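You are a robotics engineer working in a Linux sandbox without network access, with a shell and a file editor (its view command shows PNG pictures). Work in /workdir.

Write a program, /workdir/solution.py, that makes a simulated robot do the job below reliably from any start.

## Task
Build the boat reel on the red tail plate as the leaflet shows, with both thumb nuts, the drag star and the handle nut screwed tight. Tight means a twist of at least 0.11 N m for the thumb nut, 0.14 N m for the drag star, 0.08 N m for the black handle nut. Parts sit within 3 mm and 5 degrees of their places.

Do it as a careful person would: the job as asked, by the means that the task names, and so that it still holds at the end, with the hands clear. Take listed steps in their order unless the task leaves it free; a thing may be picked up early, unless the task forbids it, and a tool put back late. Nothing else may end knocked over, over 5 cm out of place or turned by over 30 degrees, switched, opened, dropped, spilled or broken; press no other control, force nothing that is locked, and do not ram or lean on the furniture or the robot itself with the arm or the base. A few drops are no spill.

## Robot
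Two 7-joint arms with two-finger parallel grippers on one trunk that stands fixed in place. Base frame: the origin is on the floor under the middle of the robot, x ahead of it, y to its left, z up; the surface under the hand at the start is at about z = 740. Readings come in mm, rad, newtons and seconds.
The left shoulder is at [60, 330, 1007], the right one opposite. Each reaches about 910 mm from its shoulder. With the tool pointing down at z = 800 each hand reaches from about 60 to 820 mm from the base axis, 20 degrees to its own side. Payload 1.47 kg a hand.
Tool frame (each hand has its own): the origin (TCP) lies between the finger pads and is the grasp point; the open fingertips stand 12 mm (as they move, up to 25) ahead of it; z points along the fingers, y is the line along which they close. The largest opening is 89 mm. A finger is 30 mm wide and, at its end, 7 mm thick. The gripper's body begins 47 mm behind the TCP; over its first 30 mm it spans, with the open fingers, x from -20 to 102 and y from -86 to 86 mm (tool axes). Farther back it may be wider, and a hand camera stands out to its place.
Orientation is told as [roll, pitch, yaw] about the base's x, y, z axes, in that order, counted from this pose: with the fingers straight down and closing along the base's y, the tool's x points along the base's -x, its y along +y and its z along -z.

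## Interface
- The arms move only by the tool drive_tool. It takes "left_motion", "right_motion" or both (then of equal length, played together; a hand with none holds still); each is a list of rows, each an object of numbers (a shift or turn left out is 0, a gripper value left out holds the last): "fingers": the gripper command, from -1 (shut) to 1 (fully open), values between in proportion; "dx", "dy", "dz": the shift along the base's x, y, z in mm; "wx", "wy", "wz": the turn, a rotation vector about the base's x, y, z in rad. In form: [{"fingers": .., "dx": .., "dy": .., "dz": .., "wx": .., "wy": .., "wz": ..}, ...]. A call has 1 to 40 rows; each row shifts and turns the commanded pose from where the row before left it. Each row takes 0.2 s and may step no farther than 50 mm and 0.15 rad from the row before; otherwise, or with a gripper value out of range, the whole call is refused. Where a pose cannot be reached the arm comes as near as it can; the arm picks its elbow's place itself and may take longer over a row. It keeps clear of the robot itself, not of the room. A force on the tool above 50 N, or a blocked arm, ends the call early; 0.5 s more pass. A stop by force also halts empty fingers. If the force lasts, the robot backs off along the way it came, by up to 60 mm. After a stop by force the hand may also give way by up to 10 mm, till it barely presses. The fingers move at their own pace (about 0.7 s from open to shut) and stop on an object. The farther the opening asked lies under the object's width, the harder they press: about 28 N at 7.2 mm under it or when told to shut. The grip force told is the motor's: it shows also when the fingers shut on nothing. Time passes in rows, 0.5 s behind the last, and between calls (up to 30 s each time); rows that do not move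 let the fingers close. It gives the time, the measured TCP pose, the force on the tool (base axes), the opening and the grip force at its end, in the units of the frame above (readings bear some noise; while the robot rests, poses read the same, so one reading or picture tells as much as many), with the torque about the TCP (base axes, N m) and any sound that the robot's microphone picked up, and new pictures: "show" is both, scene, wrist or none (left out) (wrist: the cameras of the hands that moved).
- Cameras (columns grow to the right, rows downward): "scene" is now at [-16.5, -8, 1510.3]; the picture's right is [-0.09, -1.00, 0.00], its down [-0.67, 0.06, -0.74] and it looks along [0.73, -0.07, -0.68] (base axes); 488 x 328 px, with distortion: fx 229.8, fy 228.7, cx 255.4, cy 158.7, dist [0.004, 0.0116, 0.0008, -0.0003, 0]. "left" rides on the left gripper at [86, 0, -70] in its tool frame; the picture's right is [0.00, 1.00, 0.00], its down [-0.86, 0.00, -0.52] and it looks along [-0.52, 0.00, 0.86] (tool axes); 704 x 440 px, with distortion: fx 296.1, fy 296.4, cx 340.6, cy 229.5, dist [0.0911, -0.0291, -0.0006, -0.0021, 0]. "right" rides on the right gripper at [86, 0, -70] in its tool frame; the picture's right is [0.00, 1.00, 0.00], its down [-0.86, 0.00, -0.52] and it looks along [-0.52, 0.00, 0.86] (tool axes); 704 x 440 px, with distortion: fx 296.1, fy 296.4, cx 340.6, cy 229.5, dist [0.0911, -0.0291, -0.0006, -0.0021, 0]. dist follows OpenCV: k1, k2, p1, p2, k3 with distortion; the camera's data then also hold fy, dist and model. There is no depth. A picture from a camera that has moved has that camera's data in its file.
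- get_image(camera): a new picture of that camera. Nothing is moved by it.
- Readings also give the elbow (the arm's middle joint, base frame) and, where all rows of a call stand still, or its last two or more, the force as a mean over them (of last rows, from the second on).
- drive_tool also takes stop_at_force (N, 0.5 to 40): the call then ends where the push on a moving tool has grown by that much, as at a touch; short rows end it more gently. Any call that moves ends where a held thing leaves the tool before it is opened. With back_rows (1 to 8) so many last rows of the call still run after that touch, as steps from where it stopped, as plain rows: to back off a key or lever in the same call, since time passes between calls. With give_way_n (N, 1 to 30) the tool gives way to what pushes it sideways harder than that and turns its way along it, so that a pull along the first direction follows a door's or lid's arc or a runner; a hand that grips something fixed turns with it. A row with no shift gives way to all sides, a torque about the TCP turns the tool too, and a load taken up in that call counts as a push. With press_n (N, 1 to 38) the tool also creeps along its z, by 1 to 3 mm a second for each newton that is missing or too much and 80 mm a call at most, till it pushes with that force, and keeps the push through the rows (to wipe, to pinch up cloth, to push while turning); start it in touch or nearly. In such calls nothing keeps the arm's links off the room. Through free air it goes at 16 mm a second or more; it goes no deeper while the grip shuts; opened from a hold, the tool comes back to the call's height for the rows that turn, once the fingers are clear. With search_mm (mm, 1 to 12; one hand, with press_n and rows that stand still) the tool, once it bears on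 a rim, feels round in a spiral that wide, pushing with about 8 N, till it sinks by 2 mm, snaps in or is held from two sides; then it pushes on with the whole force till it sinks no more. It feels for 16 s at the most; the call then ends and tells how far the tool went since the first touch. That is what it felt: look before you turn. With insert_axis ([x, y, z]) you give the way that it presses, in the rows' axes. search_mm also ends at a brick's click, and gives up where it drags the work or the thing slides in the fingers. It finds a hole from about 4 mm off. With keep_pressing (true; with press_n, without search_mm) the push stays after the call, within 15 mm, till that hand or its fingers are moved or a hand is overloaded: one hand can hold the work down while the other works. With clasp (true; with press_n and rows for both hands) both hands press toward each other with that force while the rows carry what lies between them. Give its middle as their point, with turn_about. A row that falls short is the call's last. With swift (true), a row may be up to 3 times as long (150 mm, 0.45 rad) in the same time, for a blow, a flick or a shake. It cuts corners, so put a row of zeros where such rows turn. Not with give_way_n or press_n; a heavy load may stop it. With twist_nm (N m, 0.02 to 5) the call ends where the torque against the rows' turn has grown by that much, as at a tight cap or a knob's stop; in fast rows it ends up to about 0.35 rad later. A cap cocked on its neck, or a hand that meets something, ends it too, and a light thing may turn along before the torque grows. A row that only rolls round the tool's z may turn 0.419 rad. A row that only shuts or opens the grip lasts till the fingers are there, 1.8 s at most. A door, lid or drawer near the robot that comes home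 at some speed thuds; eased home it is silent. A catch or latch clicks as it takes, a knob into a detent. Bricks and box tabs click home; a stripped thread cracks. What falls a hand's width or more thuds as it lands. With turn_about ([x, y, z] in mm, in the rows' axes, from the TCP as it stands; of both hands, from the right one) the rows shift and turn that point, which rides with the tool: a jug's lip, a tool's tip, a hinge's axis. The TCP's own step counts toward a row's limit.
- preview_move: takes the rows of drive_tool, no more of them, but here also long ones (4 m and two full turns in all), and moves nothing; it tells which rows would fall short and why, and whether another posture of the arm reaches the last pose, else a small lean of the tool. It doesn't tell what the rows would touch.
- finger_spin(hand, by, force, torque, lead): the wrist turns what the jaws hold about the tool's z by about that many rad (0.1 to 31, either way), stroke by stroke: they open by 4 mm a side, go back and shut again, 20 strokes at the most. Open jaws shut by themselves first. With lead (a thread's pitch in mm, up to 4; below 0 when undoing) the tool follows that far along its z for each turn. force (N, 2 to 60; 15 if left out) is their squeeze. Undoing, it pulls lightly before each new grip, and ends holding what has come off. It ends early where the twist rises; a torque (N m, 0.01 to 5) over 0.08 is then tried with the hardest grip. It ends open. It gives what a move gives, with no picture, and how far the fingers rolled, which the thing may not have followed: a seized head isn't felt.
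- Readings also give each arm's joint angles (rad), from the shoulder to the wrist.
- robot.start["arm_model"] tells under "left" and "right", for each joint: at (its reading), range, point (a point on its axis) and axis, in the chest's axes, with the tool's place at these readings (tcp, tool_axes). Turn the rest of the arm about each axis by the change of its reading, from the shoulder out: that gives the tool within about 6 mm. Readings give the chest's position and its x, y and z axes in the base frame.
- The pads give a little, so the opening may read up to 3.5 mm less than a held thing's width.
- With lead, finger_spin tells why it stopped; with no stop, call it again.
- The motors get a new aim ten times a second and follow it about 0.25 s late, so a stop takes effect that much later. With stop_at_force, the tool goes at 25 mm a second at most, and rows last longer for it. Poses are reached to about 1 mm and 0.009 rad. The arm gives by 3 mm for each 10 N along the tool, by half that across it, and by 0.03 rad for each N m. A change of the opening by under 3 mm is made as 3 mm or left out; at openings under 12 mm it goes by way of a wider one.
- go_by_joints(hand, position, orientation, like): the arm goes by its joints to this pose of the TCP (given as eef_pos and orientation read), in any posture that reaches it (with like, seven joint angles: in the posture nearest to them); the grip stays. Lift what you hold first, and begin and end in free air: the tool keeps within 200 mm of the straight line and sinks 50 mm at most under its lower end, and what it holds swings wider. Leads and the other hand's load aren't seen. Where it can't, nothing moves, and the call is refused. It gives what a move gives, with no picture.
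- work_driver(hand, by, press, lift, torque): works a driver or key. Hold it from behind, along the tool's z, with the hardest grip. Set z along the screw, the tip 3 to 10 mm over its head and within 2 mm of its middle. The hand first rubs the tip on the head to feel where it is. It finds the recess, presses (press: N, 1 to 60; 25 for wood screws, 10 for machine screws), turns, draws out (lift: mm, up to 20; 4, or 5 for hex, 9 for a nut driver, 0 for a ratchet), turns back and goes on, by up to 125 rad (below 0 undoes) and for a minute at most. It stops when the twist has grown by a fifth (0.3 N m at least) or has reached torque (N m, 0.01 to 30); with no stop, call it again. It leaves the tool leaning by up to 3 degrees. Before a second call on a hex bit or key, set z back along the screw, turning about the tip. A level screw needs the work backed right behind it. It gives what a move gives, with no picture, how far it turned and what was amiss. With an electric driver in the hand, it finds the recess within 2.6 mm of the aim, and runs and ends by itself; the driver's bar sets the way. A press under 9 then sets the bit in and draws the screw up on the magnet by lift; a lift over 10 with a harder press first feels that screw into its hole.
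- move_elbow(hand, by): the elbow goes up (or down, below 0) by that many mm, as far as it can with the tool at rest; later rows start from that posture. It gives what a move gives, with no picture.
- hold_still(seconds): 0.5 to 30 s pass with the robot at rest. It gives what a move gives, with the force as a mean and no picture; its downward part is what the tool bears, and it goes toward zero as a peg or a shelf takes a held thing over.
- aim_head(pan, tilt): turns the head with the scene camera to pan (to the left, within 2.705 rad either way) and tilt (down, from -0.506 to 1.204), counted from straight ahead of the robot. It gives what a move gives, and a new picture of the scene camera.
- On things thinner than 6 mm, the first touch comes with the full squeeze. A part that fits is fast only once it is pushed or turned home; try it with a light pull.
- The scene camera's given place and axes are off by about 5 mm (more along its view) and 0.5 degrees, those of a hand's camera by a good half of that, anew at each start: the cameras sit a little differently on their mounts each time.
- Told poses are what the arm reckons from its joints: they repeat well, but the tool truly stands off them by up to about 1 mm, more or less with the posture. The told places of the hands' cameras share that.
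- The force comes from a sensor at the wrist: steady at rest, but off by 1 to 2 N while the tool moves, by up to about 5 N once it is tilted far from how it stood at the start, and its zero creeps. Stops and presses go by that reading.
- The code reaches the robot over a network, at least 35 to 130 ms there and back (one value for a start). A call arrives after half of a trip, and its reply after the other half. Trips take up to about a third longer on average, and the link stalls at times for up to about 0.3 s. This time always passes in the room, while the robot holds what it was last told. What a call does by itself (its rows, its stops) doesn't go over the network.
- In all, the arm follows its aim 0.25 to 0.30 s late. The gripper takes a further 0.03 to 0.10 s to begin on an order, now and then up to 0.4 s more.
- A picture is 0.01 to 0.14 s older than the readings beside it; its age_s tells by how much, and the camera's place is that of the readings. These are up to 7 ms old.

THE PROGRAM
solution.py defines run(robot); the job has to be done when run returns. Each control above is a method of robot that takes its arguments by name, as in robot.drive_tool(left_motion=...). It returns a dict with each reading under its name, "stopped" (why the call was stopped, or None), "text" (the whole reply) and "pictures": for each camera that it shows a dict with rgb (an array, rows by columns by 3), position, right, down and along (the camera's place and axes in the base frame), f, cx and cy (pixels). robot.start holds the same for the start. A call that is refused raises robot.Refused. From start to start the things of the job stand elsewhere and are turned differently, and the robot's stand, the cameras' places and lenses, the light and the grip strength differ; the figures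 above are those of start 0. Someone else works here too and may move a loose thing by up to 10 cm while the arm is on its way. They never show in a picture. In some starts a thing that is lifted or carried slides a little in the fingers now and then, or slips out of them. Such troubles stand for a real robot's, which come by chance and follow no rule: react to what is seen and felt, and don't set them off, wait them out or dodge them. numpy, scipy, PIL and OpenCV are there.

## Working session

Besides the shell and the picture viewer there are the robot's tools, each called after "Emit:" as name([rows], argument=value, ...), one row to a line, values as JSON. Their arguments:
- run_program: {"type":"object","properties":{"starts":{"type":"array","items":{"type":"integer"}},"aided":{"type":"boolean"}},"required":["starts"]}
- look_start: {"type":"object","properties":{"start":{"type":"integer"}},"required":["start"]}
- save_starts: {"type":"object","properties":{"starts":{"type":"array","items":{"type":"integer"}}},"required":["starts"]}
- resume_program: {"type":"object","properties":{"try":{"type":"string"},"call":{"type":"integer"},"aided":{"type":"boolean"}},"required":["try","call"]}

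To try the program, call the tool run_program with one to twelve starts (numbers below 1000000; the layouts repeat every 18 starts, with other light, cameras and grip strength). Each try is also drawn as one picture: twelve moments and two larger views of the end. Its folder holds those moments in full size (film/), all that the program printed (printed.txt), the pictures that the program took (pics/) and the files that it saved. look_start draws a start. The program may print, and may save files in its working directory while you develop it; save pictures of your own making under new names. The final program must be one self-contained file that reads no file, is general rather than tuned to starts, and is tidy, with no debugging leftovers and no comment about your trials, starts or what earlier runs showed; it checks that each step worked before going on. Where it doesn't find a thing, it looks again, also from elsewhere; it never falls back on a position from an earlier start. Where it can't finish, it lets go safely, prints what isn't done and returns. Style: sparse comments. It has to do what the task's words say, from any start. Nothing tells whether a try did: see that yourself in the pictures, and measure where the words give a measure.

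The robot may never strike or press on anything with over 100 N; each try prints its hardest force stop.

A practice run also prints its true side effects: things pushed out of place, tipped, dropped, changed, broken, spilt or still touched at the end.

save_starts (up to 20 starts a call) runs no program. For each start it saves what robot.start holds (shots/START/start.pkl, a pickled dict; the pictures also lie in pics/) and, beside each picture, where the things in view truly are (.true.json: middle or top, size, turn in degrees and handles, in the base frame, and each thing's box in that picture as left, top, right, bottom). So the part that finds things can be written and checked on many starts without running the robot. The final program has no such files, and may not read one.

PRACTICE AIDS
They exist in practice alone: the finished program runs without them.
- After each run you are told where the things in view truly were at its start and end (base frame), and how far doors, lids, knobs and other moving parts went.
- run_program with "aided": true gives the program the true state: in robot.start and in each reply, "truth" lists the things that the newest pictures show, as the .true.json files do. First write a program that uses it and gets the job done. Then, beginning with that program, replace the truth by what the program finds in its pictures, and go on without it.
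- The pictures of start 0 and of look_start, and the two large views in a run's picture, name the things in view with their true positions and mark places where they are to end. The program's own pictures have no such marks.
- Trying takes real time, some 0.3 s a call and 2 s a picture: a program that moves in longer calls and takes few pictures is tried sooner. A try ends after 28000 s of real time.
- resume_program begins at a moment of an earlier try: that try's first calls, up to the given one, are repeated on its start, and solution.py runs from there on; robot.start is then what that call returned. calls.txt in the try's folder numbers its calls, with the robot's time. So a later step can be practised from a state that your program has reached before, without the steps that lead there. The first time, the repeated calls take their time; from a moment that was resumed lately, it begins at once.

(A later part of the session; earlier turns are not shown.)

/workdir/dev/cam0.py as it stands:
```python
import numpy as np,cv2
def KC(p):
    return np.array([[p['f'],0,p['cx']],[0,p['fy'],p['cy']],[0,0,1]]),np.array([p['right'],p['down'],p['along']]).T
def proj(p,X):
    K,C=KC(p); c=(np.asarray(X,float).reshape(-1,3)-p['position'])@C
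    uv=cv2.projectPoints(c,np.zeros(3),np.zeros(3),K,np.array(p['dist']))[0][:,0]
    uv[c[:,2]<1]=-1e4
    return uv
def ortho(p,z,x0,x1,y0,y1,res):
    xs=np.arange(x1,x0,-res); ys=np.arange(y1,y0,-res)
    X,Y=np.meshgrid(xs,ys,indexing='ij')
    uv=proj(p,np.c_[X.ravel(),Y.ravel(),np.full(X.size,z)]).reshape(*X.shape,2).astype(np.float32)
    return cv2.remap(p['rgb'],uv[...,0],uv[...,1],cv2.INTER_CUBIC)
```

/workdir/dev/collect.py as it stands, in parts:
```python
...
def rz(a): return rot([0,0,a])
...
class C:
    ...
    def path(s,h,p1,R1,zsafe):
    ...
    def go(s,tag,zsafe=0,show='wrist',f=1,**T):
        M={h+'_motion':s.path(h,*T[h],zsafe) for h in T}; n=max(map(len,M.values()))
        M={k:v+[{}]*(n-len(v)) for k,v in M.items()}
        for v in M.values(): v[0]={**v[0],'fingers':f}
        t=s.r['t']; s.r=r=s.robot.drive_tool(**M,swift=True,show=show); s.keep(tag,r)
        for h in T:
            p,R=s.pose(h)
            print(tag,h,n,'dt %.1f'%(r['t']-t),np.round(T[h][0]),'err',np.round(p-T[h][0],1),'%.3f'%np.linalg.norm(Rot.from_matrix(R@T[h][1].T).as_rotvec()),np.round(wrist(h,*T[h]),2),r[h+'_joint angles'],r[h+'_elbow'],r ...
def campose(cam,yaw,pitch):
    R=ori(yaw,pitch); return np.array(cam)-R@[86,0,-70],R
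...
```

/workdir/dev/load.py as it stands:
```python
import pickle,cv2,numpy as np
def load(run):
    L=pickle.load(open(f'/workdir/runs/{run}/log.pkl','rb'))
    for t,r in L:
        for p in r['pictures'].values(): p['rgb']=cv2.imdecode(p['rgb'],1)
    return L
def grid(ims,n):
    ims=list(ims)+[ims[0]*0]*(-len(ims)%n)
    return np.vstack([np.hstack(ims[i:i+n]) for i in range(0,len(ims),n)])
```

Emit:
run_program(starts=[0,1,2,3,4,5,7,8,9,14,15,17], aided=true)

```text
start 0: the program crashed; ended at 3 s after 1 calls; force stops 0; side effects: none; picture: runs/007_start0/film.png
truly, at the start (base frame, mm): yellow spool middle [559.0, 186.0, 761.0], turned 78.0 degrees; frame pillar middle [847.0, 340.0, 762.0], turned -47.0 degrees; frame pillar middle [782.0, 122.0, 762.0], turned -158.0 degrees; reel foot middle [648.0, 147.0, 752.0], turned -90.0 degrees; bridge plate middle [756.0, 370.0, 794.0], turned -90.0 degrees; steel pinion middle [640.0, 487.0, 746.0], turned -13.0 degrees; brass main gear middle [582.0, 319.0, 744.0], turned 66.0 degrees; black drag washer middle [642.0, -90.0, 760.0], turned -90.0 degrees; brass spacer middle [756.0, -202.0, 762.0], turned 32.0 degrees; red side cover middle [754.0, -117.0, 767.0], turned -90.0 degrees; crank handle middle [745.0, -295.0, 769.0], turned -90.0 degrees; thumb nut middle [721.0, -374.0, 745.0], turned -134.0 degrees; thumb nut middle [576.0, -126.0, 745.0], turned 38.0 degrees; drag star middle [546.0, -1.0, 744.0], turned 81.0 degrees; black handle nut middle [668.0, -327.0, 760.0], turned 148.0 degrees; drive board middle [710.0, -195.0, 751.0], turned -90.0 degrees
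truly, at the end (base frame, mm): yellow spool middle [559.0, 186.0, 761.0], turned 78.0 degrees; frame pillar middle [847.0, 340.0, 762.0], turned -47.0 degrees; frame pillar middle [782.0, 122.0, 762.0], turned -158.0 degrees; reel foot middle [648.0, 147.0, 752.0], turned -90.0 degrees; bridge plate middle [756.0, 370.0, 794.0], turned -90.0 degrees; brass main gear middle [582.0, 319.0, 744.0], turned 66.0 degrees; brass spacer middle [756.0, -202.0, 762.0], turned 32.0 degrees; red side cover middle [754.0, -117.0, 767.0], turned -90.0 degrees; crank handle middle [745.0, -295.0, 769.0], turned -90.0 degrees; drag star middle [546.0, -1.0, 744.0], turned 81.0 degrees
Traceback (most recent call last):
  File "solution.py", line 66, in run
    w=[t for t in T.values() if 'washer' in t['name']][0]['centre']
      ~~~~~~~~~~~~~~~~~~~~~~~~~~~~~~~~~~~~~~~~~~~~~~~~^^^
IndexError: list index out of range

start 1: the program ran to its end; ended at 133 s after 53 calls; force stops 0; side effects: none; picture: runs/007_start1/film.png
truly, at the start (base frame, mm): yellow spool middle [749.0, 265.0, 761.0], turned -173.0 degrees; frame pillar middle [701.0, 132.0, 774.0], turned 155.0 degrees; frame pillar middle [477.0, 183.0, 762.0], turned -27.0 degrees; reel foot middle [478.0, 256.0, 748.0], turned 177.0 degrees; bridge plate middle [656.0, 270.0, 794.0], turned -90.0 degrees; steel pinion middle [484.0, -6.0, 746.0], turned -20.0 degrees; brass main gear middle [554.0, 70.0, 756.0], turned 119.0 degrees; black drag washer middle [534.0, -194.0, 760.0], turned -88.0 degrees; brass spacer middle [653.0, -484.0, 750.0], turned -43.0 degrees; red side cover middle [647.0, -218.0, 767.0], turned -88.0 degrees; crank handle middle [643.0, -396.0, 769.0], turned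 -88.0 degrees; thumb nut middle [559.0, -262.0, 757.0], turned -78.0 degrees; thumb nut middle [337.0, -345.0, 745.0], turned -55.0 degrees; drag star middle [567.0, -324.0, 756.0], turned -38.0 degrees; black handle nut middle [496.0, -362.0, 748.0], turned -117.0 degrees; frame board middle [610.0, 195.0, 758.0], turned -90.0 degrees
truly, at the end (base frame, mm): yellow spool middle [749.0, 265.0, 761.0], turned -173.0 degrees; frame pillar middle [701.0, 132.0, 774.0], turned 155.0 degrees; frame pillar middle [477.0, 183.0, 762.0], turned -27.0 degrees; reel foot middle [478.0, 256.0, 748.0], turned 177.0 degrees; bridge plate middle [656.0, 270.0, 794.0], turned -90.0 degrees; steel pinion middle [448.0, 86.0, 746.0], turned -21.0 degrees; brass main gear middle [554.0, 70.0, 756.0], turned 119.0 degrees; black drag washer middle [534.0, -194.0, 760.0], turned -88.0 degrees; brass spacer middle [653.0, -484.0, 750.0], turned -43.0 degrees; red side cover middle [647.0, -218.0, 767.0], turned -88.0 degrees; crank handle middle [643.0, -396.0, 769.0], turned -88.0 degrees; thumb nut middle [559.0, -262.0, 757.0], turned -78.0 degrees; thumb nut middle [337.0, -345.0, 745.0], turned -55.0 degrees; drag star middle [567.0, -324.0, 756.0], turned -38.0 degrees; black handle nut middle [496.0, -362.0, 748.0], turned -117.0 degrees; drive board middle [605.0, -297.0, 751.0], turned -88.0 degrees

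start 2: the program ran to its end; ended at 148 s after 54 calls; force stops 0; side effects: none; picture: runs/007_start2/film.png
truly, at the start (base frame, mm): yellow spool middle [623.0, 200.0, 773.0], turned -75.0 degrees; frame pillar middle [777.0, 353.0, 762.0], turned 92.0 degrees; frame pillar middle [756.0, 114.0, 774.0], turned 165.0 degrees; reel foot middle [751.0, 205.0, 760.0], turned 1.0 degrees; bridge plate middle [706.0, 320.0, 794.0], turned -90.0 degrees; steel pinion middle [748.0, 81.0, 746.0], turned 60.0 degrees; brass main gear middle [446.0, 112.0, 744.0], turned 46.0 degrees; black drag washer middle [599.0, -124.0, 760.0], turned -90.0 degrees; brass spacer middle [527.0, -356.0, 750.0], turned 30.0 degrees; red side cover middle [711.0, -150.0, 767.0], turned -90.0 degrees; crank handle middle [703.0, -328.0, 769.0], turned -90.0 degrees; thumb nut middle [507.0, 100.0, 745.0], turned -83.0 degrees; thumb nut middle [512.0, -152.0, 745.0], turned 65.0 degrees; drag star middle [554.0, -274.0, 750.0], turned -164.0 degrees; black handle nut middle [603.0, -441.0, 748.0], turned -178.0 degrees; tail plate middle [640.0, -6.0, 797.0], turned -90.0 degrees
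truly, at the end (base frame, mm): yellow spool middle [623.0, 200.0, 773.0], turned -75.0 degrees; frame pillar middle [777.0, 353.0, 762.0], turned 92.0 degrees; frame pillar middle [756.0, 114.0, 774.0], turned 165.0 degrees; reel foot middle [751.0, 205.0, 760.0], turned 1.0 degrees; bridge plate middle [706.0, 320.0, 794.0], turned -90.0 degrees; steel pinion middle [748.0, 81.0, 746.0], turned 60.0 degrees; brass main gear middle [446.0, 112.0, 744.0], turned 46.0 degrees; black drag washer middle [599.0, -124.0, 760.0], turned -90.0 degrees; brass spacer middle [527.0, -356.0, 750.0], turned 30.0 degrees; red side cover middle [711.0, -150.0, 767.0], turned -90.0 degrees; crank handle middle [703.0, -328.0, 769.0], turned -90.0 degrees; thumb nut middle [512.0, -152.0, 745.0], turned 65.0 degrees; drag star middle [554.0, -274.0, 750.0], turned -164.0 degrees; frame board middle [660.0, 245.0, 758.0], turned -90.0 degrees; drive board middle [668.0, -229.0, 751.0], turned -90.0 degrees

start 3: the program crashed; ended at 3 s after 1 calls; force stops 0; side effects: none; picture: runs/007_start3/film.png
truly, at the start (base frame, mm): yellow spool middle [568.0, 58.0, 761.0], turned -17.0 degrees; frame pillar middle [862.0, 235.0, 762.0], turned 142.0 degrees; frame pillar middle [703.0, 134.0, 774.0], turned 135.0 degrees; reel foot middle [586.0, 234.0, 762.0], turned 149.0 degrees; bridge plate middle [756.0, 320.0, 794.0], turned -90.0 degrees; steel pinion middle [659.0, 373.0, 758.0], turned -129.0 degrees; brass main gear middle [719.0, 175.0, 756.0], turned -13.0 degrees; black drag washer middle [642.0, -140.0, 760.0], turned -90.0 degrees; brass spacer middle [729.0, -95.0, 755.0], turned -156.0 degrees; red side cover middle [637.0, -431.0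, 755.0], turned 2.0 degrees; crank handle middle [745.0, -345.0, 769.0], turned -90.0 degrees; thumb nut middle [776.0, -142.0, 757.0], turned 142.0 degrees; thumb nut middle [577.0, -155.0, 745.0], turned 160.0 degrees; drag star middle [668.0, -242.0, 756.0], turned -129.0 degrees; black handle nut middle [806.0, -269.0, 760.0], turned -6.0 degrees; frame board middle [710.0, 245.0, 758.0], turned -90.0 degrees
truly, at the end (base frame, mm): yellow spool middle [568.0, 58.0, 761.0], turned -17.0 degrees; reel foot middle [586.0, 234.0, 762.0], turned 149.0 degrees; bridge plate middle [756.0, 320.0, 794.0], turned -90.0 degrees; brass main gear middle [719.0, 175.0, 756.0], turned -13.0 degrees; red side cover middle [637.0, -431.0, 755.0], turned 2.0 degrees; crank handle middle [745.0, -345.0, 769.0], turned -90.0 degrees; drag star middle [668.0, -242.0, 756.0], turned -129.0 degrees
Traceback (most recent call last):
  File "solution.py", line 66, in run
    w=[t for t in T.values() if 'washer' in t['name']][0]['centre']
      ~~~~~~~~~~~~~~~~~~~~~~~~~~~~~~~~~~~~~~~~~~~~~~~~^^^
IndexError: list index out of range

start 4: the program ran to its end; ended at 148 s after 55 calls; force stops 0; side effects: none; picture: runs/007_start4/film.png
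truly, at the start (base frame, mm): yellow spool middle [583.0, 131.0, 773.0], turned -4.0 degrees; frame pillar middle [523.0, 121.0, 762.0], turned 58.0 degrees; frame pillar middle [764.0, 42.0, 762.0], turned 1.0 degrees; reel foot middle [553.0, 287.0, 759.0], turned -180.0 degrees; bridge plate middle [706.0, 320.0, 794.0], turned -90.0 degrees; steel pinion middle [800.0, 355.0, 746.0], turned -156.0 degrees; brass main gear middle [873.0, 315.0, 744.0], turned 102.0 degrees; black drag washer middle [592.0, -140.0, 760.0], turned -90.0 degrees; brass spacer middle [545.0, -275.0, 755.0], turned 151.0 degrees; red side cover middle [708.0, -193.0, 767.0], turned 21.0 degrees; crank handle middle [695.0, -345.0, 769.0], turned -90.0 degrees; thumb nut middle [741.0, -385.0, 749.0], turned -180.0 degrees; thumb nut middle [683.0, -399.0, 745.0], turned 61.0 degrees; drag star middle [478.0, -94.0, 744.0], turned 166.0 degrees; black handle nut middle [522.0, -409.0, 748.0], turned 83.0 degrees; drive board middle [660.0, -245.0, 751.0], turned -90.0 degrees
truly, at the end (base frame, mm): yellow spool middle [583.0, 131.0, 773.0], turned -4.0 degrees; frame pillar middle [523.0, 121.0, 762.0], turned 58.0 degrees; frame pillar middle [764.0, 42.0, 762.0], turned 1.0 degrees; reel foot middle [553.0, 287.0, 759.0], turned -180.0 degrees; bridge plate middle [706.0, 320.0, 794.0], turned -90.0 degrees; steel pinion middle [800.0, 355.0, 746.0], turned -156.0 degrees; brass main gear middle [873.0, 315.0, 744.0], turned 102.0 degrees; black drag washer middle [592.0, -140.0, 760.0], turned -90.0 degrees; brass spacer middle [545.0, -275.0, 755.0], turned 151.0 degrees; red side cover middle [708.0, -193.0, 767.0], turned 21.0 degrees; crank handle middle [695.0,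 -345.0, 769.0], turned -90.0 degrees; drag star middle [478.0, -94.0, 744.0], turned 166.0 degrees; black handle nut middle [522.0, -409.0, 748.0], turned 83.0 degrees; frame board middle [660.0, 245.0, 758.0], turned -90.0 degrees; drive board middle [660.0, -245.0, 751.0], turned -90.0 degrees

start 5: the program ran to its end; ended at 141 s after 55 calls; force stops 0; side effects: none; picture: runs/007_start5/film.png
truly, at the start (base frame, mm): yellow spool middle [489.0, 335.0, 768.0], turned -134.0 degrees; frame pillar middle [488.0, 144.0, 762.0], turned -88.0 degrees; frame pillar middle [695.0, 87.0, 774.0], turned -76.0 degrees; reel foot middle [479.0, 203.0, 762.0], turned 41.0 degrees; bridge plate middle [656.0, 270.0, 794.0], turned -90.0 degrees; steel pinion middle [691.0, -23.0, 746.0], turned 121.0 degrees; brass main gear middle [744.0, 14.0, 744.0], turned -65.0 degrees; black drag washer middle [542.0, -190.0, 760.0], turned -90.0 degrees; brass spacer middle [599.0, -444.0, 755.0], turned 98.0 degrees; red side cover middle [629.0, -217.0, 767.0], turned 1.0 degrees; crank handle middle [645.0, -395.0, 769.0], turned -90.0 degrees; thumb nut middle [430.0, -191.0, 745.0], turned 89.0 degrees; thumb nut middle [669.0, -469.0, 745.0], turned 21.0 degrees; drag star middle [704.0, -324.0, 756.0], turned 21.0 degrees; black handle nut middle [498.0, -376.0, 748.0], turned -54.0 degrees; drive board middle [610.0, -295.0, 751.0], turned -90.0 degrees
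truly, at the end (base frame, mm): yellow spool middle [489.0, 335.0, 768.0], turned -134.0 degrees; frame pillar middle [488.0, 144.0, 762.0], turned -88.0 degrees; frame pillar middle [695.0, 87.0, 774.0], turned -76.0 degrees; reel foot middle [479.0, 203.0, 762.0], turned 41.0 degrees; bridge plate middle [656.0, 270.0, 794.0], turned -90.0 degrees; brass main gear middle [744.0, 14.0, 744.0], turned -65.0 degrees; black drag washer middle [542.0, -190.0, 760.0], turned -90.0 degrees; red side cover middle [629.0, -217.0, 767.0], turned 1.0 degrees; crank handle middle [645.0, -395.0, 769.0], turned -90.0 degrees; thumb nut middle [430.0, -191.0, 745.0], turned 89.0 degrees; drag star middle [704.0, -324.0, 756.0], turned 21.0 degrees; black handle nut middle [498.0, -376.0, 748.0], turned -54.0 degrees; drive board middle [610.0, -295.0, 751.0], turned -90.0 degrees; frame board middle [610.0, 195.0, 758.0], turned -90.0 degrees

start 7: the program ran to its end; ended at 139 s after 54 calls; force stops 0; side effects: none; picture: runs/007_start7/film.png
truly, at the start (base frame, mm): yellow spool middle [505.0, -153.0, 761.0], turned 161.0 degrees; frame pillar middle [692.0, 84.0, 774.0], turned 24.0 degrees; frame pillar middle [774.0, -97.0, 762.0], turned -144.0 degrees; reel foot middle [503.0, 236.0, 762.0], turned -118.0 degrees; bridge plate middle [687.0, 231.0, 794.0], turned -85.0 degrees; steel pinion middle [765.0, -146.0, 746.0], turned -125.0 degrees; brass main gear middle [803.0, 179.0, 744.0], turned 71.0 degrees; black drag washer middle [594.0, -231.0, 760.0], turned -89.0 degrees; brass spacer middle [517.0, -281.0, 750.0], turned 90.0 degrees; red side cover middle [712.0, -330.0, 767.0], turned -173.0 degrees; crank handle middle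 [702.0, -433.0, 769.0], turned -89.0 degrees; thumb nut middle [603.0, -527.0, 745.0], turned -114.0 degrees; thumb nut middle [683.0, -218.0, 757.0], turned 57.0 degrees; drag star middle [753.0, -525.0, 744.0], turned 13.0 degrees; black handle nut middle [549.0, -459.0, 749.0], turned -95.0 degrees; tail plate middle [640.0, -106.0, 797.0], turned -90.0 degrees
truly, at the end (base frame, mm): yellow spool middle [505.0, -153.0, 761.0], turned 161.0 degrees; frame pillar middle [692.0, 84.0, 774.0], turned 24.0 degrees; frame pillar middle [774.0, -97.0, 762.0], turned -144.0 degrees; reel foot middle [503.0, 236.0, 762.0], turned -118.0 degrees; bridge plate middle [687.0, 231.0, 794.0], turned -85.0 degrees; brass main gear middle [803.0, 179.0, 744.0], turned 71.0 degrees; black drag washer middle [594.0, -231.0, 760.0], turned -89.0 degrees; brass spacer middle [517.0, -281.0, 750.0], turned 90.0 degrees; red side cover middle [712.0, -330.0, 767.0], turned -173.0 degrees; crank handle middle [702.0, -433.0, 769.0], turned -89.0 degrees; drag star middle [753.0, -525.0, 744.0], turned 13.0 degrees; drive board middle [665.0, -334.0, 751.0], turned -89.0 degrees

start 8: the program ran to its end; ended at 138 s after 54 calls; force stops 0; side effects: none; picture: runs/007_start8/film.png
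truly, at the start (base frame, mm): yellow spool middle [547.0, 512.0, 761.0], turned 87.0 degrees; frame pillar middle [685.0, 95.0, 762.0], turned -114.0 degrees; frame pillar middle [731.0, 183.0, 762.0], turned 127.0 degrees; reel foot middle [476.0, 449.0, 762.0], turned 165.0 degrees; bridge plate middle [656.0, 420.0, 794.0], turned -90.0 degrees; steel pinion middle [482.0, 544.0, 746.0], turned 20.0 degrees; brass main gear middle [707.0, 276.0, 756.0], turned 30.0 degrees; black drag washer middle [542.0, -40.0, 760.0], turned -90.0 degrees; brass spacer middle [554.0, -317.0, 750.0], turned -151.0 degrees; red side cover middle [752.0, -183.0, 761.0], turned -91.0 degrees; crank handle middle [645.0, -245.0, 769.0], turned -90.0 degrees; thumb nut middle [730.0, 95.0, 745.0], turned 55.0 degrees; thumb nut middle [468.0, -153.0, 745.0], turned 175.0 degrees; drag star middle [790.0, -299.0, 744.0], turned 74.0 degrees; black handle nut middle [460.0, 0.0, 748.0], turned 35.0 degrees; drive board middle [610.0, -145.0, 751.0], turned -90.0 degrees
truly, at the end (base frame, mm): yellow spool middle [547.0, 512.0, 761.0], turned 87.0 degrees; frame pillar middle [685.0, 95.0, 762.0], turned -114.0 degrees; frame pillar middle [731.0, 183.0, 762.0], turned 127.0 degrees; reel foot middle [476.0, 449.0, 762.0], turned 165.0 degrees; bridge plate middle [656.0, 420.0, 794.0], turned -90.0 degrees; steel pinion middle [482.0, 544.0, 746.0], turned 20.0 degrees; brass main gear middle [707.0, 276.0, 756.0], turned 30.0 degrees; black drag washer middle [542.0, -40.0, 760.0], turned -90.0 degrees; brass spacer middle [554.0, -317.0, 750.0], turned -151.0 degrees; red side cover middle [752.0, -183.0, 761.0], turned -91.0 degrees; crank handle middle [645.0, -245.0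, 769.0], turned -90.0 degrees; thumb nut middle [468.0, -153.0, 745.0], turned 175.0 degrees; drag star middle [790.0, -299.0, 744.0], turned 74.0 degrees; black handle nut middle [459.0, -52.0, 748.0], turned 38.0 degrees; frame board middle [610.0, 345.0, 758.0], turned -90.0 degrees; drive board middle [610.0, -145.0, 751.0], turned -90.0 degrees

start 9: the program ran to its end; ended at 146 s after 53 calls; force stops 0; side effects: none; picture: runs/007_start9/film.png
truly, at the start (base frame, mm): yellow spool middle [551.0, 94.0, 761.0], turned -42.0 degrees; frame pillar middle [706.0, 94.0, 774.0], turned -178.0 degrees; frame pillar middle [719.0, 38.0, 762.0], turned 88.0 degrees; reel foot middle [625.0, 262.0, 774.0], turned 45.0 degrees; bridge plate middle [756.0, 270.0, 794.0], turned -90.0 degrees; steel pinion middle [705.0, 427.0, 746.0], turned -46.0 degrees; brass main gear middle [813.0, -96.0, 744.0], turned -55.0 degrees; black drag washer middle [642.0, -190.0, 760.0], turned -90.0 degrees; brass spacer middle [549.0, -192.0, 750.0], turned 47.0 degrees; red side cover middle [754.0, -217.0, 767.0], turned -90.0 degrees; crank handle middle [745.0, -395.0, 769.0], turned -90.0 degrees; thumb nut middle [681.0, -488.0, 745.0], turned 115.0 degrees; thumb nut middle [724.0, -439.0, 749.0], turned -175.0 degrees; drag star middle [914.0, -300.0, 744.0], turned -82.0 degrees; black handle nut middle [578.0, -330.0, 748.0], turned -170.0 degrees
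truly, at the end (base frame, mm): yellow spool middle [551.0, 94.0, 761.0], turned -42.0 degrees; frame pillar middle [706.0, 94.0, 774.0], turned -178.0 degrees; frame pillar middle [719.0, 38.0, 762.0], turned 88.0 degrees; reel foot middle [625.0, 262.0, 774.0], turned 45.0 degrees; bridge plate middle [756.0, 270.0, 794.0], turned -90.0 degrees; steel pinion middle [705.0, 427.0, 746.0], turned -46.0 degrees; brass main gear middle [813.0, -96.0, 744.0], turned -55.0 degrees; black drag washer middle [642.0, -190.0, 760.0], turned -90.0 degrees; brass spacer middle [549.0, -192.0, 750.0], turned 47.0 degrees; red side cover middle [754.0, -217.0, 767.0], turned -90.0 degrees; crank handle middle [745.0, -395.0, 769.0], turned -90.0 degrees; drag star middle [914.0, -300.0, 744.0], turned -82.0 degrees; black handle nut middle [578.0, -330.0, 748.0], turned -170.0 degrees

start 14: the program ran to its end; ended at 141 s after 54 calls; force stops 0; side effects: none; picture: runs/007_start14/film.png
truly, at the start (base frame, mm): yellow spool middle [461.0, 114.0, 761.0], turned -10.0 degrees; frame pillar middle [682.0, 142.0, 774.0], turned 163.0 degrees; frame pillar middle [656.0, 348.0, 762.0], turned 55.0 degrees; reel foot middle [550.0, 359.0, 762.0], turned -2.0 degrees; bridge plate middle [656.0, 270.0, 794.0], turned -90.0 degrees; steel pinion middle [740.0, 229.0, 746.0], turned -19.0 degrees; brass main gear middle [745.0, 129.0, 744.0], turned 162.0 degrees; black drag washer middle [542.0, -190.0, 760.0], turned -90.0 degrees; brass spacer middle [483.0, -322.0, 749.0], turned -93.0 degrees; red side cover middle [654.0, -217.0, 767.0], turned -90.0 degrees; crank handle middle [645.0, -395.0, 769.0], turned -90.0 degrees; thumb nut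 middle [481.0, -109.0, 745.0], turned -135.0 degrees; thumb nut middle [754.0, -294.0, 745.0], turned 166.0 degrees; drag star middle [726.0, -39.0, 744.0], turned -128.0 degrees; black handle nut middle [544.0, -452.0, 748.0], turned -143.0 degrees; frame board middle [610.0, 195.0, 758.0], turned -90.0 degrees
truly, at the end (base frame, mm): yellow spool middle [461.0, 114.0, 761.0], turned -10.0 degrees; frame pillar middle [682.0, 142.0, 774.0], turned 163.0 degrees; frame pillar middle [656.0, 348.0, 762.0], turned 55.0 degrees; reel foot middle [550.0, 359.0, 762.0], turned -2.0 degrees; bridge plate middle [656.0, 270.0, 794.0], turned -90.0 degrees; brass main gear middle [745.0, 129.0, 744.0], turned 162.0 degrees; black drag washer middle [542.0, -190.0, 760.0], turned -90.0 degrees; brass spacer middle [483.0, -322.0, 749.0], turned -93.0 degrees; red side cover middle [654.0, -217.0, 767.0], turned -90.0 degrees; crank handle middle [645.0, -395.0, 769.0], turned -90.0 degrees; thumb nut middle [481.0, -109.0, 745.0], turned -135.0 degrees; drag star middle [726.0, -39.0, 744.0], turned -128.0 degrees; black handle nut middle [544.0, -452.0, 748.0], turned -143.0 degrees; drive board middle [610.0, -295.0, 751.0], turned -90.0 degrees; frame board middle [610.0, 195.0, 758.0], turned -90.0 degrees

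start 15: the program crashed; ended at 3 s after 1 calls; force stops 0; side effects: none; picture: runs/007_start15/film.png
truly, at the start (base frame, mm): yellow spool middle [510.0, 45.0, 761.0], turned -164.0 degrees; frame pillar middle [660.0, 495.0, 762.0], turned 89.0 degrees; frame pillar middle [528.0, 275.0, 762.0], turned 180.0 degrees; reel foot middle [498.0, 210.0, 762.0], turned -133.0 degrees; bridge plate middle [728.0, 424.0, 794.0], turned -94.0 degrees; steel pinion middle [686.0, 196.0, 746.0], turned -173.0 degrees; brass main gear middle [769.0, 72.0, 744.0], turned -43.0 degrees; black drag washer middle [594.0, -34.0, 760.0], turned -88.0 degrees; brass spacer middle [655.0, -340.0, 750.0], turned 70.0 degrees; red side cover middle [559.0, -303.0, 761.0], turned -8.0 degrees; crank handle middle [703.0, -236.0, 769.0], turned -88.0 degrees; thumb nut middle [696.0, -75.0, 757.0], turned 58.0 degrees; thumb nut middle [709.0, -38.0, 757.0], turned 139.0 degrees; drag star middle [424.0, 2.0, 744.0], turned 104.0 degrees; black handle nut middle [532.0, -152.0, 748.0], turned -145.0 degrees; drive board middle [665.0, -137.0, 751.0], turned -88.0 degrees
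truly, at the end (base frame, mm): yellow spool middle [510.0, 45.0, 761.0], turned -164.0 degrees; reel foot middle [498.0, 210.0, 762.0], turned -133.0 degrees; bridge plate middle [728.0, 424.0, 794.0], turned -94.0 degrees; brass main gear middle [769.0, 72.0, 744.0], turned -43.0 degrees; red side cover middle [559.0, -303.0, 761.0], turned -8.0 degrees; crank handle middle [703.0, -236.0, 769.0], turned -88.0 degrees; drag star middle [424.0, 2.0, 744.0], turned 104.0 degrees; frame board middle [678.0, 352.0, 758.0], turned -94.0 degrees
Traceback (most recent call last):
  File "solution.py", line 66, in run
    w=[t for t in T.values() if 'washer' in t['name']][0]['centre']
      ~~~~~~~~~~~~~~~~~~~~~~~~~~~~~~~~~~~~~~~~~~~~~~~~^^^
IndexError: list index out of range

start 17: the program ran to its end; ended at 141 s after 55 calls; force stops 0; side effects: none; picture: runs/007_start17/film.png
truly, at the start (base frame, mm): yellow spool middle [475.0, 168.0, 761.0], turned -164.0 degrees; frame pillar middle [553.0, 60.0, 762.0], turned 41.0 degrees; frame pillar middle [743.0, 316.0, 762.0], turned -89.0 degrees; reel foot middle [501.0, 334.0, 762.0], turned 160.0 degrees; bridge plate middle [656.0, 280.0, 794.0], turned -88.0 degrees; steel pinion middle [678.0, 116.0, 758.0], turned 121.0 degrees; brass main gear middle [686.0, 67.0, 754.0], turned 131.0 degrees; black drag washer middle [542.0, -190.0, 760.0], turned -90.0 degrees; brass spacer middle [721.0, -40.0, 750.0], turned 37.0 degrees; red side cover middle [681.0, -179.0, 765.0], turned 93.0 degrees; crank handle middle [645.0, -395.0, 769.0], turned -90.0 degrees; thumb nut middle [796.0, -335.0, 745.0], turned 63.0 degrees; thumb nut middle [463.0, -99.0, 745.0], turned 72.0 degrees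; drag star middle [394.0, -450.0, 744.0], turned 124.0 degrees; black handle nut middle [454.0, -150.0, 748.0], turned 7.0 degrees; frame board middle [612.0, 203.0, 758.0], turned -88.0 degrees
truly, at the end (base frame, mm): yellow spool middle [475.0, 168.0, 761.0], turned -164.0 degrees; frame pillar middle [553.0, 60.0, 762.0], turned 41.0 degrees; frame pillar middle [743.0, 316.0, 762.0], turned -89.0 degrees; reel foot middle [501.0, 334.0, 762.0], turned 160.0 degrees; bridge plate middle [656.0, 280.0, 794.0], turned -88.0 degrees; brass main gear middle [686.0, 67.0, 754.0], turned 131.0 degrees; black drag washer middle [542.0, -190.0, 760.0], turned -90.0 degrees; brass spacer middle [721.0, -40.0, 750.0], turned 37.0 degrees; red side cover middle [681.0, -179.0, 765.0], turned 93.0 degrees; crank handle middle [649.0, -385.0, 769.0], turned -149.0 degrees; thumb nut middle [463.0, -99.0, 745.0], turned 72.0 degrees; drag star middle [394.0, -450.0, 744.0], turned 124.0 degrees; black handle nut middle [454.0, -150.0, 748.0], turned 7.0 degrees; drive board middle [610.0, -295.0, 751.0], turned -90.0 degrees; frame board middle [612.0, 203.0, 758.0], turned -88.0 degrees
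```

```bash
cd /workdir
cat > solution.py <<'EOF'
import sys; sys.path.insert(0,'/workdir/dev')
from collect import *
def run(robot):
    c=C(robot)
    try:
        park={h:campose([380,sg*420,1040],np.pi,-0.3) for h,sg in (('left',1),('right',-1))}
        c.go('park',show='none',**park)
        def look(tag,h,X,d,yaw,beta,pitch):
            v=rz(yaw)@[np.sin(beta),0,-np.cos(beta)]
            c.go(tag+'@%d,%d,%d'%tuple(X),920,**{h:campose(np.array(X)-d*v,yaw,pitch)})
        look('rods','left',[590,-50,815],140,-1.57,1.25,0.85)
        look('rods','left',[590,-50,815],140,0.2,1.25,0.85)
        look('shaft','left',[656,247,800],110,0.8,1.3,0.95)
        look('shaft','left',[656,247,800],110,-1.57,1.3,0.95)
        look('shaft','left',[656,247,825],70,-1.57,0.3,0.3)
        look('foot','left',[550,359,765],100,0.7,1.15,0.9)
        look('foot','left',[550,359,765],100,1.57,1.15,0.9)
        look('foot','left',[550,359,765],120,3.14,0.05,-0.2)
        c.go('park',920,show='none',left=park['left'])
        look('rods','right',[590,-50,815],140,1.57,1.25,0.85)
        look('rods','right',[590,-50,815],140,3.14,0.0,-0.3)
        look('cover','right',[654,-217,770],120,1.3,1.1,0.85)
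        look('crank','right',[645,-395,765],110,-0.6,1.1,0.85)
        look('crank','right',[660,-395,760],110,-3.14,0.0,-0.1)
        look('nut','right',[544,-452,748],90,-1.0,1.0,0.85)
        c.go('park',920,show='none',right=park['right'])
    finally:
        pickle.dump(c.log,open('log.pkl','wb'))
EOF
```

```text
(no output)
```

Emit:
run_program(starts=[14])

```text
start 14: the program ran to its end; ended at 62 s after 17 calls; force stops 0; side effects: none; picture: runs/008_start14/film.png
truly, at the start (base frame, mm): yellow spool middle [461.0, 114.0, 761.0], turned -10.0 degrees; frame pillar middle [682.0, 142.0, 774.0], turned 163.0 degrees; frame pillar middle [656.0, 348.0, 762.0], turned 55.0 degrees; reel foot middle [550.0, 359.0, 762.0], turned -2.0 degrees; bridge plate middle [656.0, 270.0, 794.0], turned -90.0 degrees; steel pinion middle [740.0, 229.0, 746.0], turned -19.0 degrees; brass main gear middle [745.0, 129.0, 744.0], turned 162.0 degrees; black drag washer middle [542.0, -190.0, 760.0], turned -90.0 degrees; brass spacer middle [483.0, -322.0, 749.0], turned -93.0 degrees; red side cover middle [654.0, -217.0, 767.0], turned -90.0 degrees; crank handle middle [645.0, -395.0, 769.0], turned -90.0 degrees; thumb nut middle [481.0, -109.0, 745.0], turned -135.0 degrees; thumb nut middle [754.0, -294.0, 745.0], turned 166.0 degrees; drag star middle [726.0, -39.0, 744.0], turned -128.0 degrees; black handle nut middle [544.0, -452.0, 748.0], turned -143.0 degrees; frame board middle [610.0, 195.0, 758.0], turned -90.0 degrees
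truly, at the end (base frame, mm): yellow spool middle [461.0, 114.0, 761.0], turned -10.0 degrees; frame pillar middle [682.0, 142.0, 774.0], turned 163.0 degrees; frame pillar middle [656.0, 348.0, 762.0], turned 55.0 degrees; reel foot middle [550.0, 359.0, 762.0], turned -2.0 degrees; bridge plate middle [656.0, 270.0, 794.0], turned -90.0 degrees; brass main gear middle [745.0, 129.0, 744.0], turned 162.0 degrees; black drag washer middle [542.0, -190.0, 760.0], turned -90.0 degrees; brass spacer middle [483.0, -322.0, 749.0], turned -93.0 degrees; red side cover middle [654.0, -217.0, 767.0], turned -90.0 degrees; crank handle middle [645.0, -395.0, 769.0], turned -90.0 degrees; thumb nut middle [481.0, -109.0, 745.0], turned -135.0 degrees; drag star middle [726.0, -39.0, 744.0], turned -128.0 degrees; drive board middle [610.0, -295.0, 751.0], turned -90.0 degrees; frame board middle [610.0, 195.0, 758.0], turned -90.0 degrees
```

```bash
cd /workdir; cat > dev/side.py <<'EOF'
import sys; sys.path.insert(0,'/workdir/dev')
from cam0 import *; from load import *
def side(p,X,w,z0,z1,res,gain=None):
    d=np.array(X[:2])-p['position'][:2]; d/=np.linalg.norm(d); r=np.array([d[1],-d[0]])
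    us=np.arange(-w,w,res); zs=np.arange(z1,z0,-res); Z,U=np.meshgrid(zs,us,indexing='ij')
    P=np.c_[X[0]+U.ravel()*r[0],X[1]+U.ravel()*r[1],Z.ravel()]
    uv=proj(p,P).reshape(*Z.shape,2).astype(np.float32)
    im=cv2.remap(p['rgb'],uv[...,0],uv[...,1],cv2.INTER_CUBIC)[:,:,::-1].copy()
    for z in range(int(z0/10+1)*10,int(z1),10):
        y=int((z1-z)/res); cv2.line(im,(0,y),(12,y),(0,255,255)); cv2.putText(im,str(z),(14,y+4),0,0.4,(0,255,255))
    for u in range(-int(w/10)*10,int(w),10):
        x=int((u+w)/res); cv2.line(im,(x,0),(x,10),(0,255,255))
    return im
EOF
python3 -c "
import sys; sys.path.insert(0,'dev')
from side import *
L=load('008_start14')
P=[list(r['pictures'].values())[0] for t,r in L if '@' in t]
a=[side(P[2],[656,248],15,755,840,0.125),side(P[3],[656,248],15,755,840,0.125),side(P[1],[590,-50],55,760,845,0.125)]
cv2.imwrite('v/m.png',np.hstack(a))
a=[side(P[5],[550,359],40,735,795,0.15),side(P[6],[550,359],40,735,795,0.15),side(P[11],[645,-395],40,735,795,0.15)]
b=[side(P[10],[654,-217],55,735,795,0.15),side(P[13],[544,-452],25,735,795,0.15)]
o=ortho(P[7],784,510,590,329,389,0.15)[:,:,::-1]; o=np.rot90(o)
b=np.hstack(b+[o]); a=np.hstack(a)
cv2.imwrite('v/m2.png',np.vstack([a[:,:1600],b[:,:1600]]))
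"
```

```text
(no output)
```

View /workdir/v/m.png

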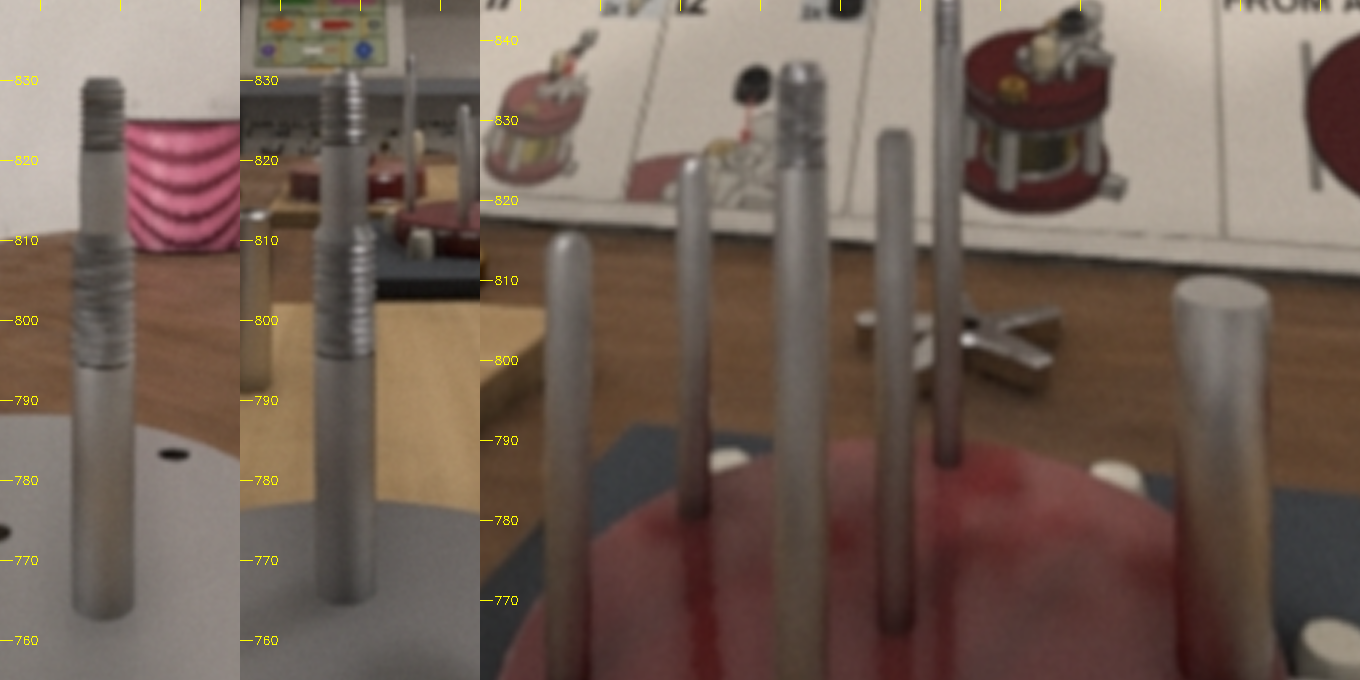

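View /workdir/v/m2.png

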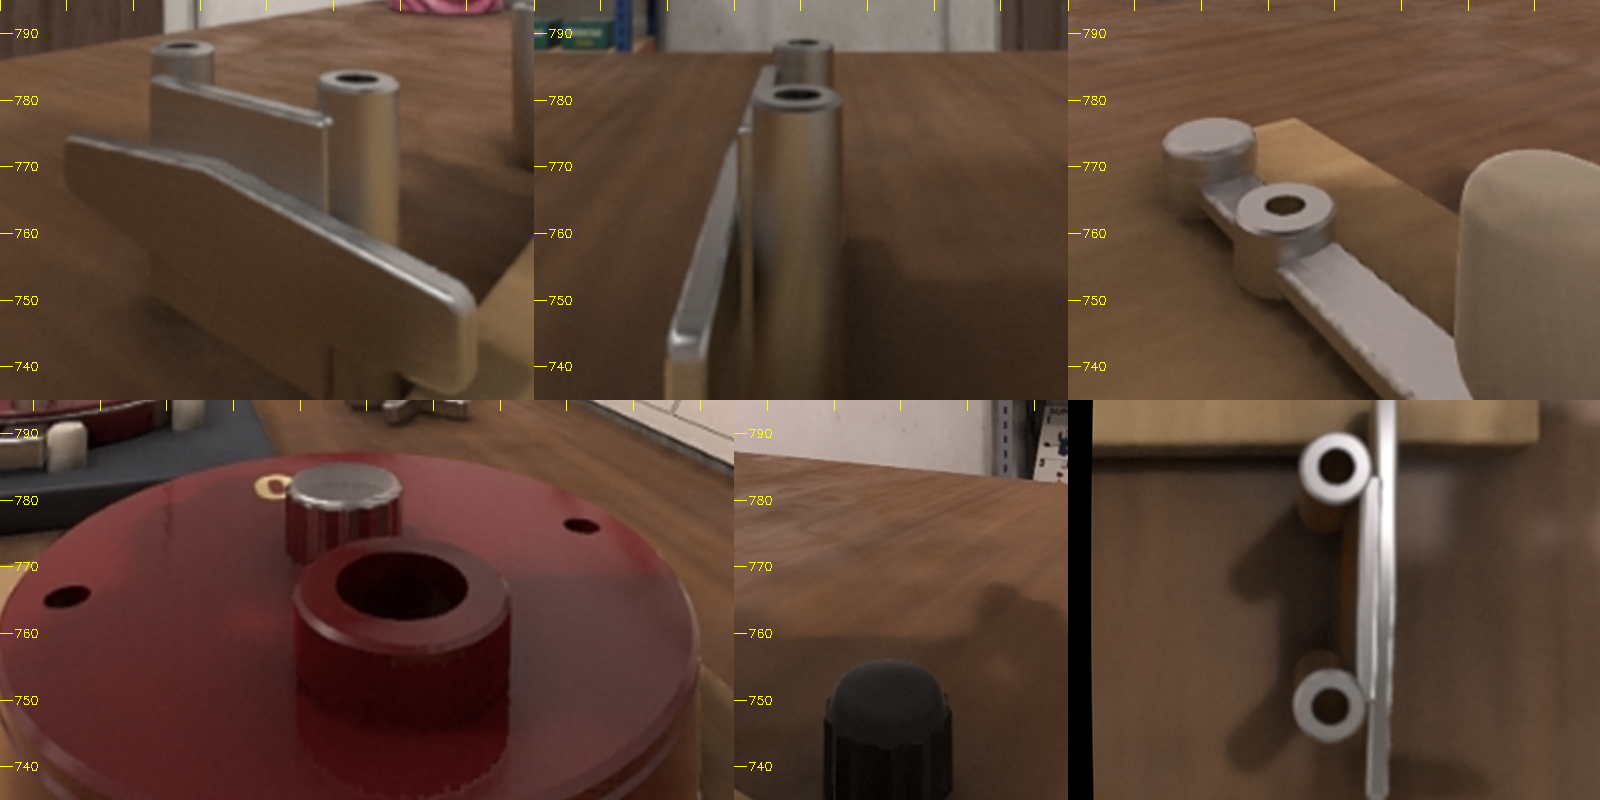

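```bash
cd /workdir; python3 -c "
import sys; sys.path.insert(0,'dev')
from side import *
def og(p,z,cx,cy,wx,wy,res,st=10):
    im=ortho(p,z,cx-wx,cx+wx,cy-wy,cy+wy,res)[:,:,::-1].copy(); ov=im.copy()
    for x in range(-int(wx/st)*st,int(wx)+1,st):
        v=int((wx-x)/res); cv2.line(ov,(0,v),(2000,v),(0,255,255)); cv2.putText(im,str(x),(0,v+4),0,0.35,(0,255,255)); cv2.putText(ov,str(x),(0,v+4),0,0.35,(0,255,255))
    for y in range(-int(wy/st)*st,int(wy)+1,st):
        u=int((wy-y)/res); cv2.line(ov,(u,0),(u,2000),(0,255,255)); cv2.putText(im,str(y),(u-8,10),0,0.35,(0,255,255)); cv2.putText(ov,str(y),(u-8,10),0,0.35,(0,255,255))
    return cv2.addWeighted(im,0.8,ov,0.2,0)
L=load('008_start14')
P=[list(r['pictures'].values())[0] for t,r in L if '@' in t]
a=og(P[9],758,590,-50,80,80,0.25,20); b=og(P[12],760,645,-395,64,24,0.2)
L2=load('006_start13'); Q=[list(r['pictures'].values())[0] for t,r in L2 if 'star@' in t]
c=og(Q[1],761,675,-333,32,32,0.1)
L3=load('007_start9'); S=[r for t,r in L3 if t=='survey']
d=og(S[4]['pictures']['left'],752,710,195,110,145,0.5,20); e=og(S[5]['pictures']['right'],752,710,-295,110,145,0.5,20)
top=np.hstack([a,b,c]); bot=np.hstack([d,e]); bot=np.pad(bot,((0,0),(0,top.shape[1]-bot.shape[1]),(0,0)))
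cv2.imwrite('v/m.png',np.vstack([top,bot]))
"
```

```text
(no output)
```

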